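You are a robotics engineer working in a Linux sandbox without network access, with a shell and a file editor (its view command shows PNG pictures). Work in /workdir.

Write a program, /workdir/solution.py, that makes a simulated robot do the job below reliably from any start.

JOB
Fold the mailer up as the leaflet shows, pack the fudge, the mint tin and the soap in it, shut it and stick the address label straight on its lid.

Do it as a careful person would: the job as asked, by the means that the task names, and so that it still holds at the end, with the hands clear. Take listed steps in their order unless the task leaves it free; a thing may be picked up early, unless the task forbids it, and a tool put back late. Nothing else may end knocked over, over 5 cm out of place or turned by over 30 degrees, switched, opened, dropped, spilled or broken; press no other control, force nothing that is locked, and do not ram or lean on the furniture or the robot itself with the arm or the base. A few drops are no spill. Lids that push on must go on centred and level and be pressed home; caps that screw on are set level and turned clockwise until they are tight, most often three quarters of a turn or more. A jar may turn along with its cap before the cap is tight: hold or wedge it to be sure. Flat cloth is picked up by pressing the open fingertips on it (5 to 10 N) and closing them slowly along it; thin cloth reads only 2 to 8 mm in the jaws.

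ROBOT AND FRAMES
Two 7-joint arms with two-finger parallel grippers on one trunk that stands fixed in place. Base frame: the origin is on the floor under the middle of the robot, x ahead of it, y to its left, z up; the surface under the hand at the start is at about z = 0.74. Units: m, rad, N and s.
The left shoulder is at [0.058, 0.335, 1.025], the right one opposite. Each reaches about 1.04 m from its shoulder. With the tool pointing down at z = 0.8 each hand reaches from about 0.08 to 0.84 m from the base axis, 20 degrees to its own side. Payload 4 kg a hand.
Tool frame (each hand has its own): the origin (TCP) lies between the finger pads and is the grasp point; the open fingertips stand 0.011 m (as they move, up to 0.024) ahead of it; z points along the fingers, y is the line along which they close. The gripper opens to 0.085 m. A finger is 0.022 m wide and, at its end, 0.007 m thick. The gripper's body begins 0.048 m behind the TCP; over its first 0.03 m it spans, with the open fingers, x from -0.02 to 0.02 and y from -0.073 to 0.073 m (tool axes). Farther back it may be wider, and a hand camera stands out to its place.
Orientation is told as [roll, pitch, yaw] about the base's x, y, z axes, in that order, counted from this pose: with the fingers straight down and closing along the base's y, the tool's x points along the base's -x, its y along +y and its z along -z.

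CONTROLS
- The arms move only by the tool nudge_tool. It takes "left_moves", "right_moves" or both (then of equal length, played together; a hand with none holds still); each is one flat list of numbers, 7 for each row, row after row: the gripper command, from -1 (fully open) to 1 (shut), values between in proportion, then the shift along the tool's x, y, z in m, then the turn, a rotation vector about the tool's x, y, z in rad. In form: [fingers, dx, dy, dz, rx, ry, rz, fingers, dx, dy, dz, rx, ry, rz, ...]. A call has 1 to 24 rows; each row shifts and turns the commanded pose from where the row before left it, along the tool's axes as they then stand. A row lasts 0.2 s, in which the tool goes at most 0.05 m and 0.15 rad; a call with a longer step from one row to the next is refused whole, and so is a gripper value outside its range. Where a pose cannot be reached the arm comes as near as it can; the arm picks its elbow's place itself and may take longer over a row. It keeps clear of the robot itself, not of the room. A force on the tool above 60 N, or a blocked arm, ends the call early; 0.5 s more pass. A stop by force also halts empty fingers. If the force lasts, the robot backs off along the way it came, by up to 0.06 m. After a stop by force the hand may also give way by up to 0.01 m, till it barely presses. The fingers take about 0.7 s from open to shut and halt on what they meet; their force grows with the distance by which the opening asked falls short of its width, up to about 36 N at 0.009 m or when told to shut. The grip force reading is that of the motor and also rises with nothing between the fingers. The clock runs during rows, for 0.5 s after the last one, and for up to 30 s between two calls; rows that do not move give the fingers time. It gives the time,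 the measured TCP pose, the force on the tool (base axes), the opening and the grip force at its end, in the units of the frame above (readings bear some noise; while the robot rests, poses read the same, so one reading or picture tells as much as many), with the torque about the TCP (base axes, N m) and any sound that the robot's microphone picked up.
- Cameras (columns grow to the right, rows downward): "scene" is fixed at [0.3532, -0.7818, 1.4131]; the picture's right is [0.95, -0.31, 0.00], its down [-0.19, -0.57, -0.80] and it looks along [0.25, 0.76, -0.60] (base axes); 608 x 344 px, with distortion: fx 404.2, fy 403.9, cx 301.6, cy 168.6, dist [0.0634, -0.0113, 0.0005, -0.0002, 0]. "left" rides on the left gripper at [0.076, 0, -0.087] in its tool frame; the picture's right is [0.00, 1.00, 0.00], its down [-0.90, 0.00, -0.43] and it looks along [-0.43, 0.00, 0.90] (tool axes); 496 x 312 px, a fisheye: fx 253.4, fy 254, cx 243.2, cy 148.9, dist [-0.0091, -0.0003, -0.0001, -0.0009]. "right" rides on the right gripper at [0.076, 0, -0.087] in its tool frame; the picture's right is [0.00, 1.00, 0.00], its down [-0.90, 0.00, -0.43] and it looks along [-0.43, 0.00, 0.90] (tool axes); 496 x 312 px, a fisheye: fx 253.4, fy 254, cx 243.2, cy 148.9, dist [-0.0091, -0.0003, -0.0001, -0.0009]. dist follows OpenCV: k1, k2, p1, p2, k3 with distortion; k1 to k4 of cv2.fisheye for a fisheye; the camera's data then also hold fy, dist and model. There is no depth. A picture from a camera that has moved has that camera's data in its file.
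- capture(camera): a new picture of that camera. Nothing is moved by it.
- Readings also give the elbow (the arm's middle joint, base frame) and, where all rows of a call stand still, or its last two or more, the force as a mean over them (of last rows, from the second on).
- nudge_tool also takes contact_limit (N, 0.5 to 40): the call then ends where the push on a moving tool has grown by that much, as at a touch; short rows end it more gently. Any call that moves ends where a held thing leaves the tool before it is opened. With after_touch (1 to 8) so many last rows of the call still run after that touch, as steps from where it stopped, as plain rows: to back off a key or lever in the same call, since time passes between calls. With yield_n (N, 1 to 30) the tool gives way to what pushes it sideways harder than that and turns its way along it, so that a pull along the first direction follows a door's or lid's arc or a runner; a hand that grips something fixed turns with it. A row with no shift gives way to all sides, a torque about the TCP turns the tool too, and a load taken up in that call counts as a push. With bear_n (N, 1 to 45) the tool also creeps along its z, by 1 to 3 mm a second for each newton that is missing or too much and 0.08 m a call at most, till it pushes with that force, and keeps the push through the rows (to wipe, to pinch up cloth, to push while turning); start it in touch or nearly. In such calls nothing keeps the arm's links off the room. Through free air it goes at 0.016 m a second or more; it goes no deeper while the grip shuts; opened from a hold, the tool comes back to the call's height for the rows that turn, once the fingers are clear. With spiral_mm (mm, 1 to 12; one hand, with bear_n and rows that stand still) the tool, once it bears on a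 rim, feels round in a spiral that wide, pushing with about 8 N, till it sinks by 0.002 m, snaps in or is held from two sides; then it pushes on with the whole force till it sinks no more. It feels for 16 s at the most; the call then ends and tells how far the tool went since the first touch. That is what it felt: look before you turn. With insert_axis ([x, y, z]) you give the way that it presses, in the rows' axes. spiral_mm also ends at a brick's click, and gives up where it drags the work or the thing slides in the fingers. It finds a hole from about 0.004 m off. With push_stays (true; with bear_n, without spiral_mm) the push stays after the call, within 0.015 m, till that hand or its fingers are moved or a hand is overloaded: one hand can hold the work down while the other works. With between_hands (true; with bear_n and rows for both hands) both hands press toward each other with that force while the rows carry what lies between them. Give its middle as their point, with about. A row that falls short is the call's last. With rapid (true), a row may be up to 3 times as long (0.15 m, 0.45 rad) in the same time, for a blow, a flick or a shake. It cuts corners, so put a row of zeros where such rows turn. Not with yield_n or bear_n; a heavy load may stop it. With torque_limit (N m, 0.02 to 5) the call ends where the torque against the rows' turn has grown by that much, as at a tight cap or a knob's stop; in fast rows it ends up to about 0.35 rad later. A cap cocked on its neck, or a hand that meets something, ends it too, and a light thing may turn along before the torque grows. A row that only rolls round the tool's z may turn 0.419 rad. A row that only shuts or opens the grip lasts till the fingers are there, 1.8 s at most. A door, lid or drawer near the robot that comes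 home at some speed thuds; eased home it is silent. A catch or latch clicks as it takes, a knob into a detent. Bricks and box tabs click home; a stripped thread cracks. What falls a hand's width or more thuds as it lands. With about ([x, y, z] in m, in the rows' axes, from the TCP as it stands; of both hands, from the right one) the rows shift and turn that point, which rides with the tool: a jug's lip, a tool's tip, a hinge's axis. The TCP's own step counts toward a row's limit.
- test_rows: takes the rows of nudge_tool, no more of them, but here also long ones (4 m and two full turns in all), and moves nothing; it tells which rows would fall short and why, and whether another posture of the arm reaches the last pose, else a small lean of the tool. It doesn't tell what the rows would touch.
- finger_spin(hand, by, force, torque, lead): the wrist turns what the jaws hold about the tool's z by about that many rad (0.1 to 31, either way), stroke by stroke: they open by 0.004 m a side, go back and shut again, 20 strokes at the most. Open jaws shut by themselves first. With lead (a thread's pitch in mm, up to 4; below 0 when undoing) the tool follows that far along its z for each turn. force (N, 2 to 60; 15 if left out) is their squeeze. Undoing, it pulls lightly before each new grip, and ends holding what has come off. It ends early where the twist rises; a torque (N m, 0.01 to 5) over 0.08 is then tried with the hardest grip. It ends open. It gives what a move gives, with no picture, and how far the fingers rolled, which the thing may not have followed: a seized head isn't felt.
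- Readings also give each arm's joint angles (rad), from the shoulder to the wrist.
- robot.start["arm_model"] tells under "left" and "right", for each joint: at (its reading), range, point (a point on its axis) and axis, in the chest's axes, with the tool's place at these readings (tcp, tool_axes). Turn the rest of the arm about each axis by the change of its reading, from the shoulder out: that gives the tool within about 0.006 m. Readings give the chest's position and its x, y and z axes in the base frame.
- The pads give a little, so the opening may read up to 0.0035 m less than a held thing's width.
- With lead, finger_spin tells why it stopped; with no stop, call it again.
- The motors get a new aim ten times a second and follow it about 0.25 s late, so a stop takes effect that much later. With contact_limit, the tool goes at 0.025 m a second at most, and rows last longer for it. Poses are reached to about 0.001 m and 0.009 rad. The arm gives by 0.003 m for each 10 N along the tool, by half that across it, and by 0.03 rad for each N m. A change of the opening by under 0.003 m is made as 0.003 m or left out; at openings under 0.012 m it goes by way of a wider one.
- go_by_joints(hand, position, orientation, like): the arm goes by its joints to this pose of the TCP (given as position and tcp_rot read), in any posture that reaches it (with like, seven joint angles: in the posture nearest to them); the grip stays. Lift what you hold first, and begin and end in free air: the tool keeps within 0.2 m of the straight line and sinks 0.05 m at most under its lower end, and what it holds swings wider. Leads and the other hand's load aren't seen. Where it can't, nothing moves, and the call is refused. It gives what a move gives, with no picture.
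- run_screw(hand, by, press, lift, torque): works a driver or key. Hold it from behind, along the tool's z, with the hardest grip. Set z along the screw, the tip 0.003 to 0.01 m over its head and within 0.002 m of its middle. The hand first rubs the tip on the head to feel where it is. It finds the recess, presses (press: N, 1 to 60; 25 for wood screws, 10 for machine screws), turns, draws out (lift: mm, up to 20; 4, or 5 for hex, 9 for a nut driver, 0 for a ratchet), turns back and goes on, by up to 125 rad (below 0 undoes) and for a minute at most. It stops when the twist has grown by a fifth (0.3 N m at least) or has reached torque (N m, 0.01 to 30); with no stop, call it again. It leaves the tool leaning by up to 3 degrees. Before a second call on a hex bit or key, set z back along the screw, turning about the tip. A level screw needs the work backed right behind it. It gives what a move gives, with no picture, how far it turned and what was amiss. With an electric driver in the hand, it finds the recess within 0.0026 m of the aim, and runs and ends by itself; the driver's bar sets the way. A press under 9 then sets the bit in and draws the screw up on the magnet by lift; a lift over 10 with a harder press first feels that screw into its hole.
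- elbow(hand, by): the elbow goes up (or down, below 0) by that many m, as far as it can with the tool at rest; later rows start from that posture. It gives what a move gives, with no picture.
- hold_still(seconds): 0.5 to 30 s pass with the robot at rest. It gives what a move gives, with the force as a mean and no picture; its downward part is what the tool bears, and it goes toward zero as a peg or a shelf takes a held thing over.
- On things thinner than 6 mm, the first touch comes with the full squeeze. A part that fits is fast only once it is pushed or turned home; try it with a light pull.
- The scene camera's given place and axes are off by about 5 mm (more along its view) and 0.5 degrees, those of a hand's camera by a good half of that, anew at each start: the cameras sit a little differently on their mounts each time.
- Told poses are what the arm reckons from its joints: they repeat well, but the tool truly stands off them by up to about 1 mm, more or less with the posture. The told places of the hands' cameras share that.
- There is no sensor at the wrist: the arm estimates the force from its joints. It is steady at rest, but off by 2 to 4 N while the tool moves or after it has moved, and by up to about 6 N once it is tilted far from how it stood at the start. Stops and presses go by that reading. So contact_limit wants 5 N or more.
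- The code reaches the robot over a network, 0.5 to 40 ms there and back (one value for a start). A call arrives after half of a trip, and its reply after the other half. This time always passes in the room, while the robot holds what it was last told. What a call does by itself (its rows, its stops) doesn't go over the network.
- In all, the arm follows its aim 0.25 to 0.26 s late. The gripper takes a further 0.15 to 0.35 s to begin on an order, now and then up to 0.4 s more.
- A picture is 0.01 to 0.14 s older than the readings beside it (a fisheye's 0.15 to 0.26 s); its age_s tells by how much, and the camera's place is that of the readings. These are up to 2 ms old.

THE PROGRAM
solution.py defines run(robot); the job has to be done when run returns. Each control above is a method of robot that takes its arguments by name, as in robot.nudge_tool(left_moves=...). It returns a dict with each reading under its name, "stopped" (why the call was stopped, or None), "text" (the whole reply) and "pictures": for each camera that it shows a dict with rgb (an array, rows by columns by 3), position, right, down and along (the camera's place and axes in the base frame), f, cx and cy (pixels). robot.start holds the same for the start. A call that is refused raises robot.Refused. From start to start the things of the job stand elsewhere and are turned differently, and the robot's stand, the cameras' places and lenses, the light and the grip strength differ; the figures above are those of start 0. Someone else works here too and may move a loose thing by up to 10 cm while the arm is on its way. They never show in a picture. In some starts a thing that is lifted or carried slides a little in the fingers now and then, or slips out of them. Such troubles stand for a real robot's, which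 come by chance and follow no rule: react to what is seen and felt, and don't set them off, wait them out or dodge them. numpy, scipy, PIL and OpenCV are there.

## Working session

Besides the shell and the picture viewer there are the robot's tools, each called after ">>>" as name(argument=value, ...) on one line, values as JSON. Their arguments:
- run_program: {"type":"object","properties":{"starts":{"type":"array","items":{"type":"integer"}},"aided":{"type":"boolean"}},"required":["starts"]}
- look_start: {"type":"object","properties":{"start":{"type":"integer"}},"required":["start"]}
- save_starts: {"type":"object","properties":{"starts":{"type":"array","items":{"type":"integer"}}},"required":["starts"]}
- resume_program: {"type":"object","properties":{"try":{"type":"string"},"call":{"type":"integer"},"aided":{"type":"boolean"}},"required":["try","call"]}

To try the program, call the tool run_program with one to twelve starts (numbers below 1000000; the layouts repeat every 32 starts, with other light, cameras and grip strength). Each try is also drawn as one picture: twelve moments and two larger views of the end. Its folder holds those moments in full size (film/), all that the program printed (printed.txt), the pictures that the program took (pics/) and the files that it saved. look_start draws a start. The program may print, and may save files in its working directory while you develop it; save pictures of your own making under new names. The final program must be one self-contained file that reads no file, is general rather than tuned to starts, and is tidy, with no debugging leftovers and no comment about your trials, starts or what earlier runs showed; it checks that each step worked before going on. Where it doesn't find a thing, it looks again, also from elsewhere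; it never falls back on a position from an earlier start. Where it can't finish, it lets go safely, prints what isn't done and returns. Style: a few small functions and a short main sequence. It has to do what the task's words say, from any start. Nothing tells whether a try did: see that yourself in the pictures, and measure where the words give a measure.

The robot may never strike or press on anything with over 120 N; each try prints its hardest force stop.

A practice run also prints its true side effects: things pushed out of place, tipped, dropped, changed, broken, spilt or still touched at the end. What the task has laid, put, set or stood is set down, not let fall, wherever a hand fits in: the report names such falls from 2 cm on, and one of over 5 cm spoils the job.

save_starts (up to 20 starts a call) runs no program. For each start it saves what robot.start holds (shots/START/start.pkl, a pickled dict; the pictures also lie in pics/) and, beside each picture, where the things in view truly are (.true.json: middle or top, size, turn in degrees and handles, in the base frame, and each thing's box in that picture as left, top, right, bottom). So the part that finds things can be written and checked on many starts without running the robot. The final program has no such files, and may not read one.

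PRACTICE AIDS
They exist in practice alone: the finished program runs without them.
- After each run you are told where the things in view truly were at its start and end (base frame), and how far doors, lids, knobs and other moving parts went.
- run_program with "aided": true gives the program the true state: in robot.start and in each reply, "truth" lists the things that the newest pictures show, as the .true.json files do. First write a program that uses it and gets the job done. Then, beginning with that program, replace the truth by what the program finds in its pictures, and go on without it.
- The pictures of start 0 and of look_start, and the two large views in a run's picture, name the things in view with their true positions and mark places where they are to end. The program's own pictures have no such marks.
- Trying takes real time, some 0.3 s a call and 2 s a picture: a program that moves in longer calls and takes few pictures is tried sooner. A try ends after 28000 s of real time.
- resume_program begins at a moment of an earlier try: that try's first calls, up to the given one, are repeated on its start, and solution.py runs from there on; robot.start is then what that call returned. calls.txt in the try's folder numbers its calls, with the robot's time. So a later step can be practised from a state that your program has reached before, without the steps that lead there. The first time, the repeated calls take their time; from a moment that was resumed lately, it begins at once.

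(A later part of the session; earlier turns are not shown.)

View /workdir/runs/166_start491/film.png

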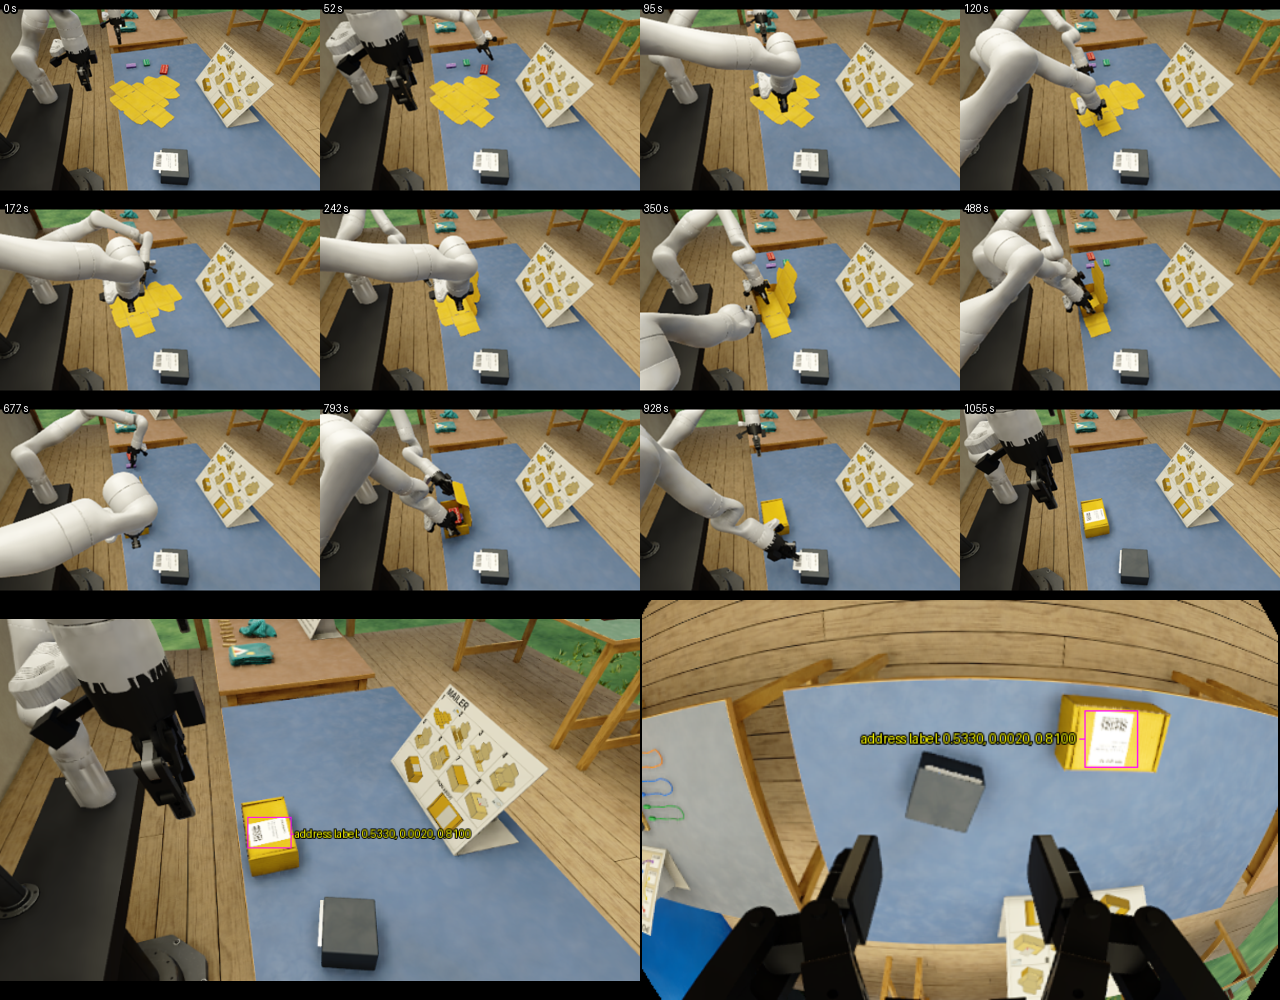

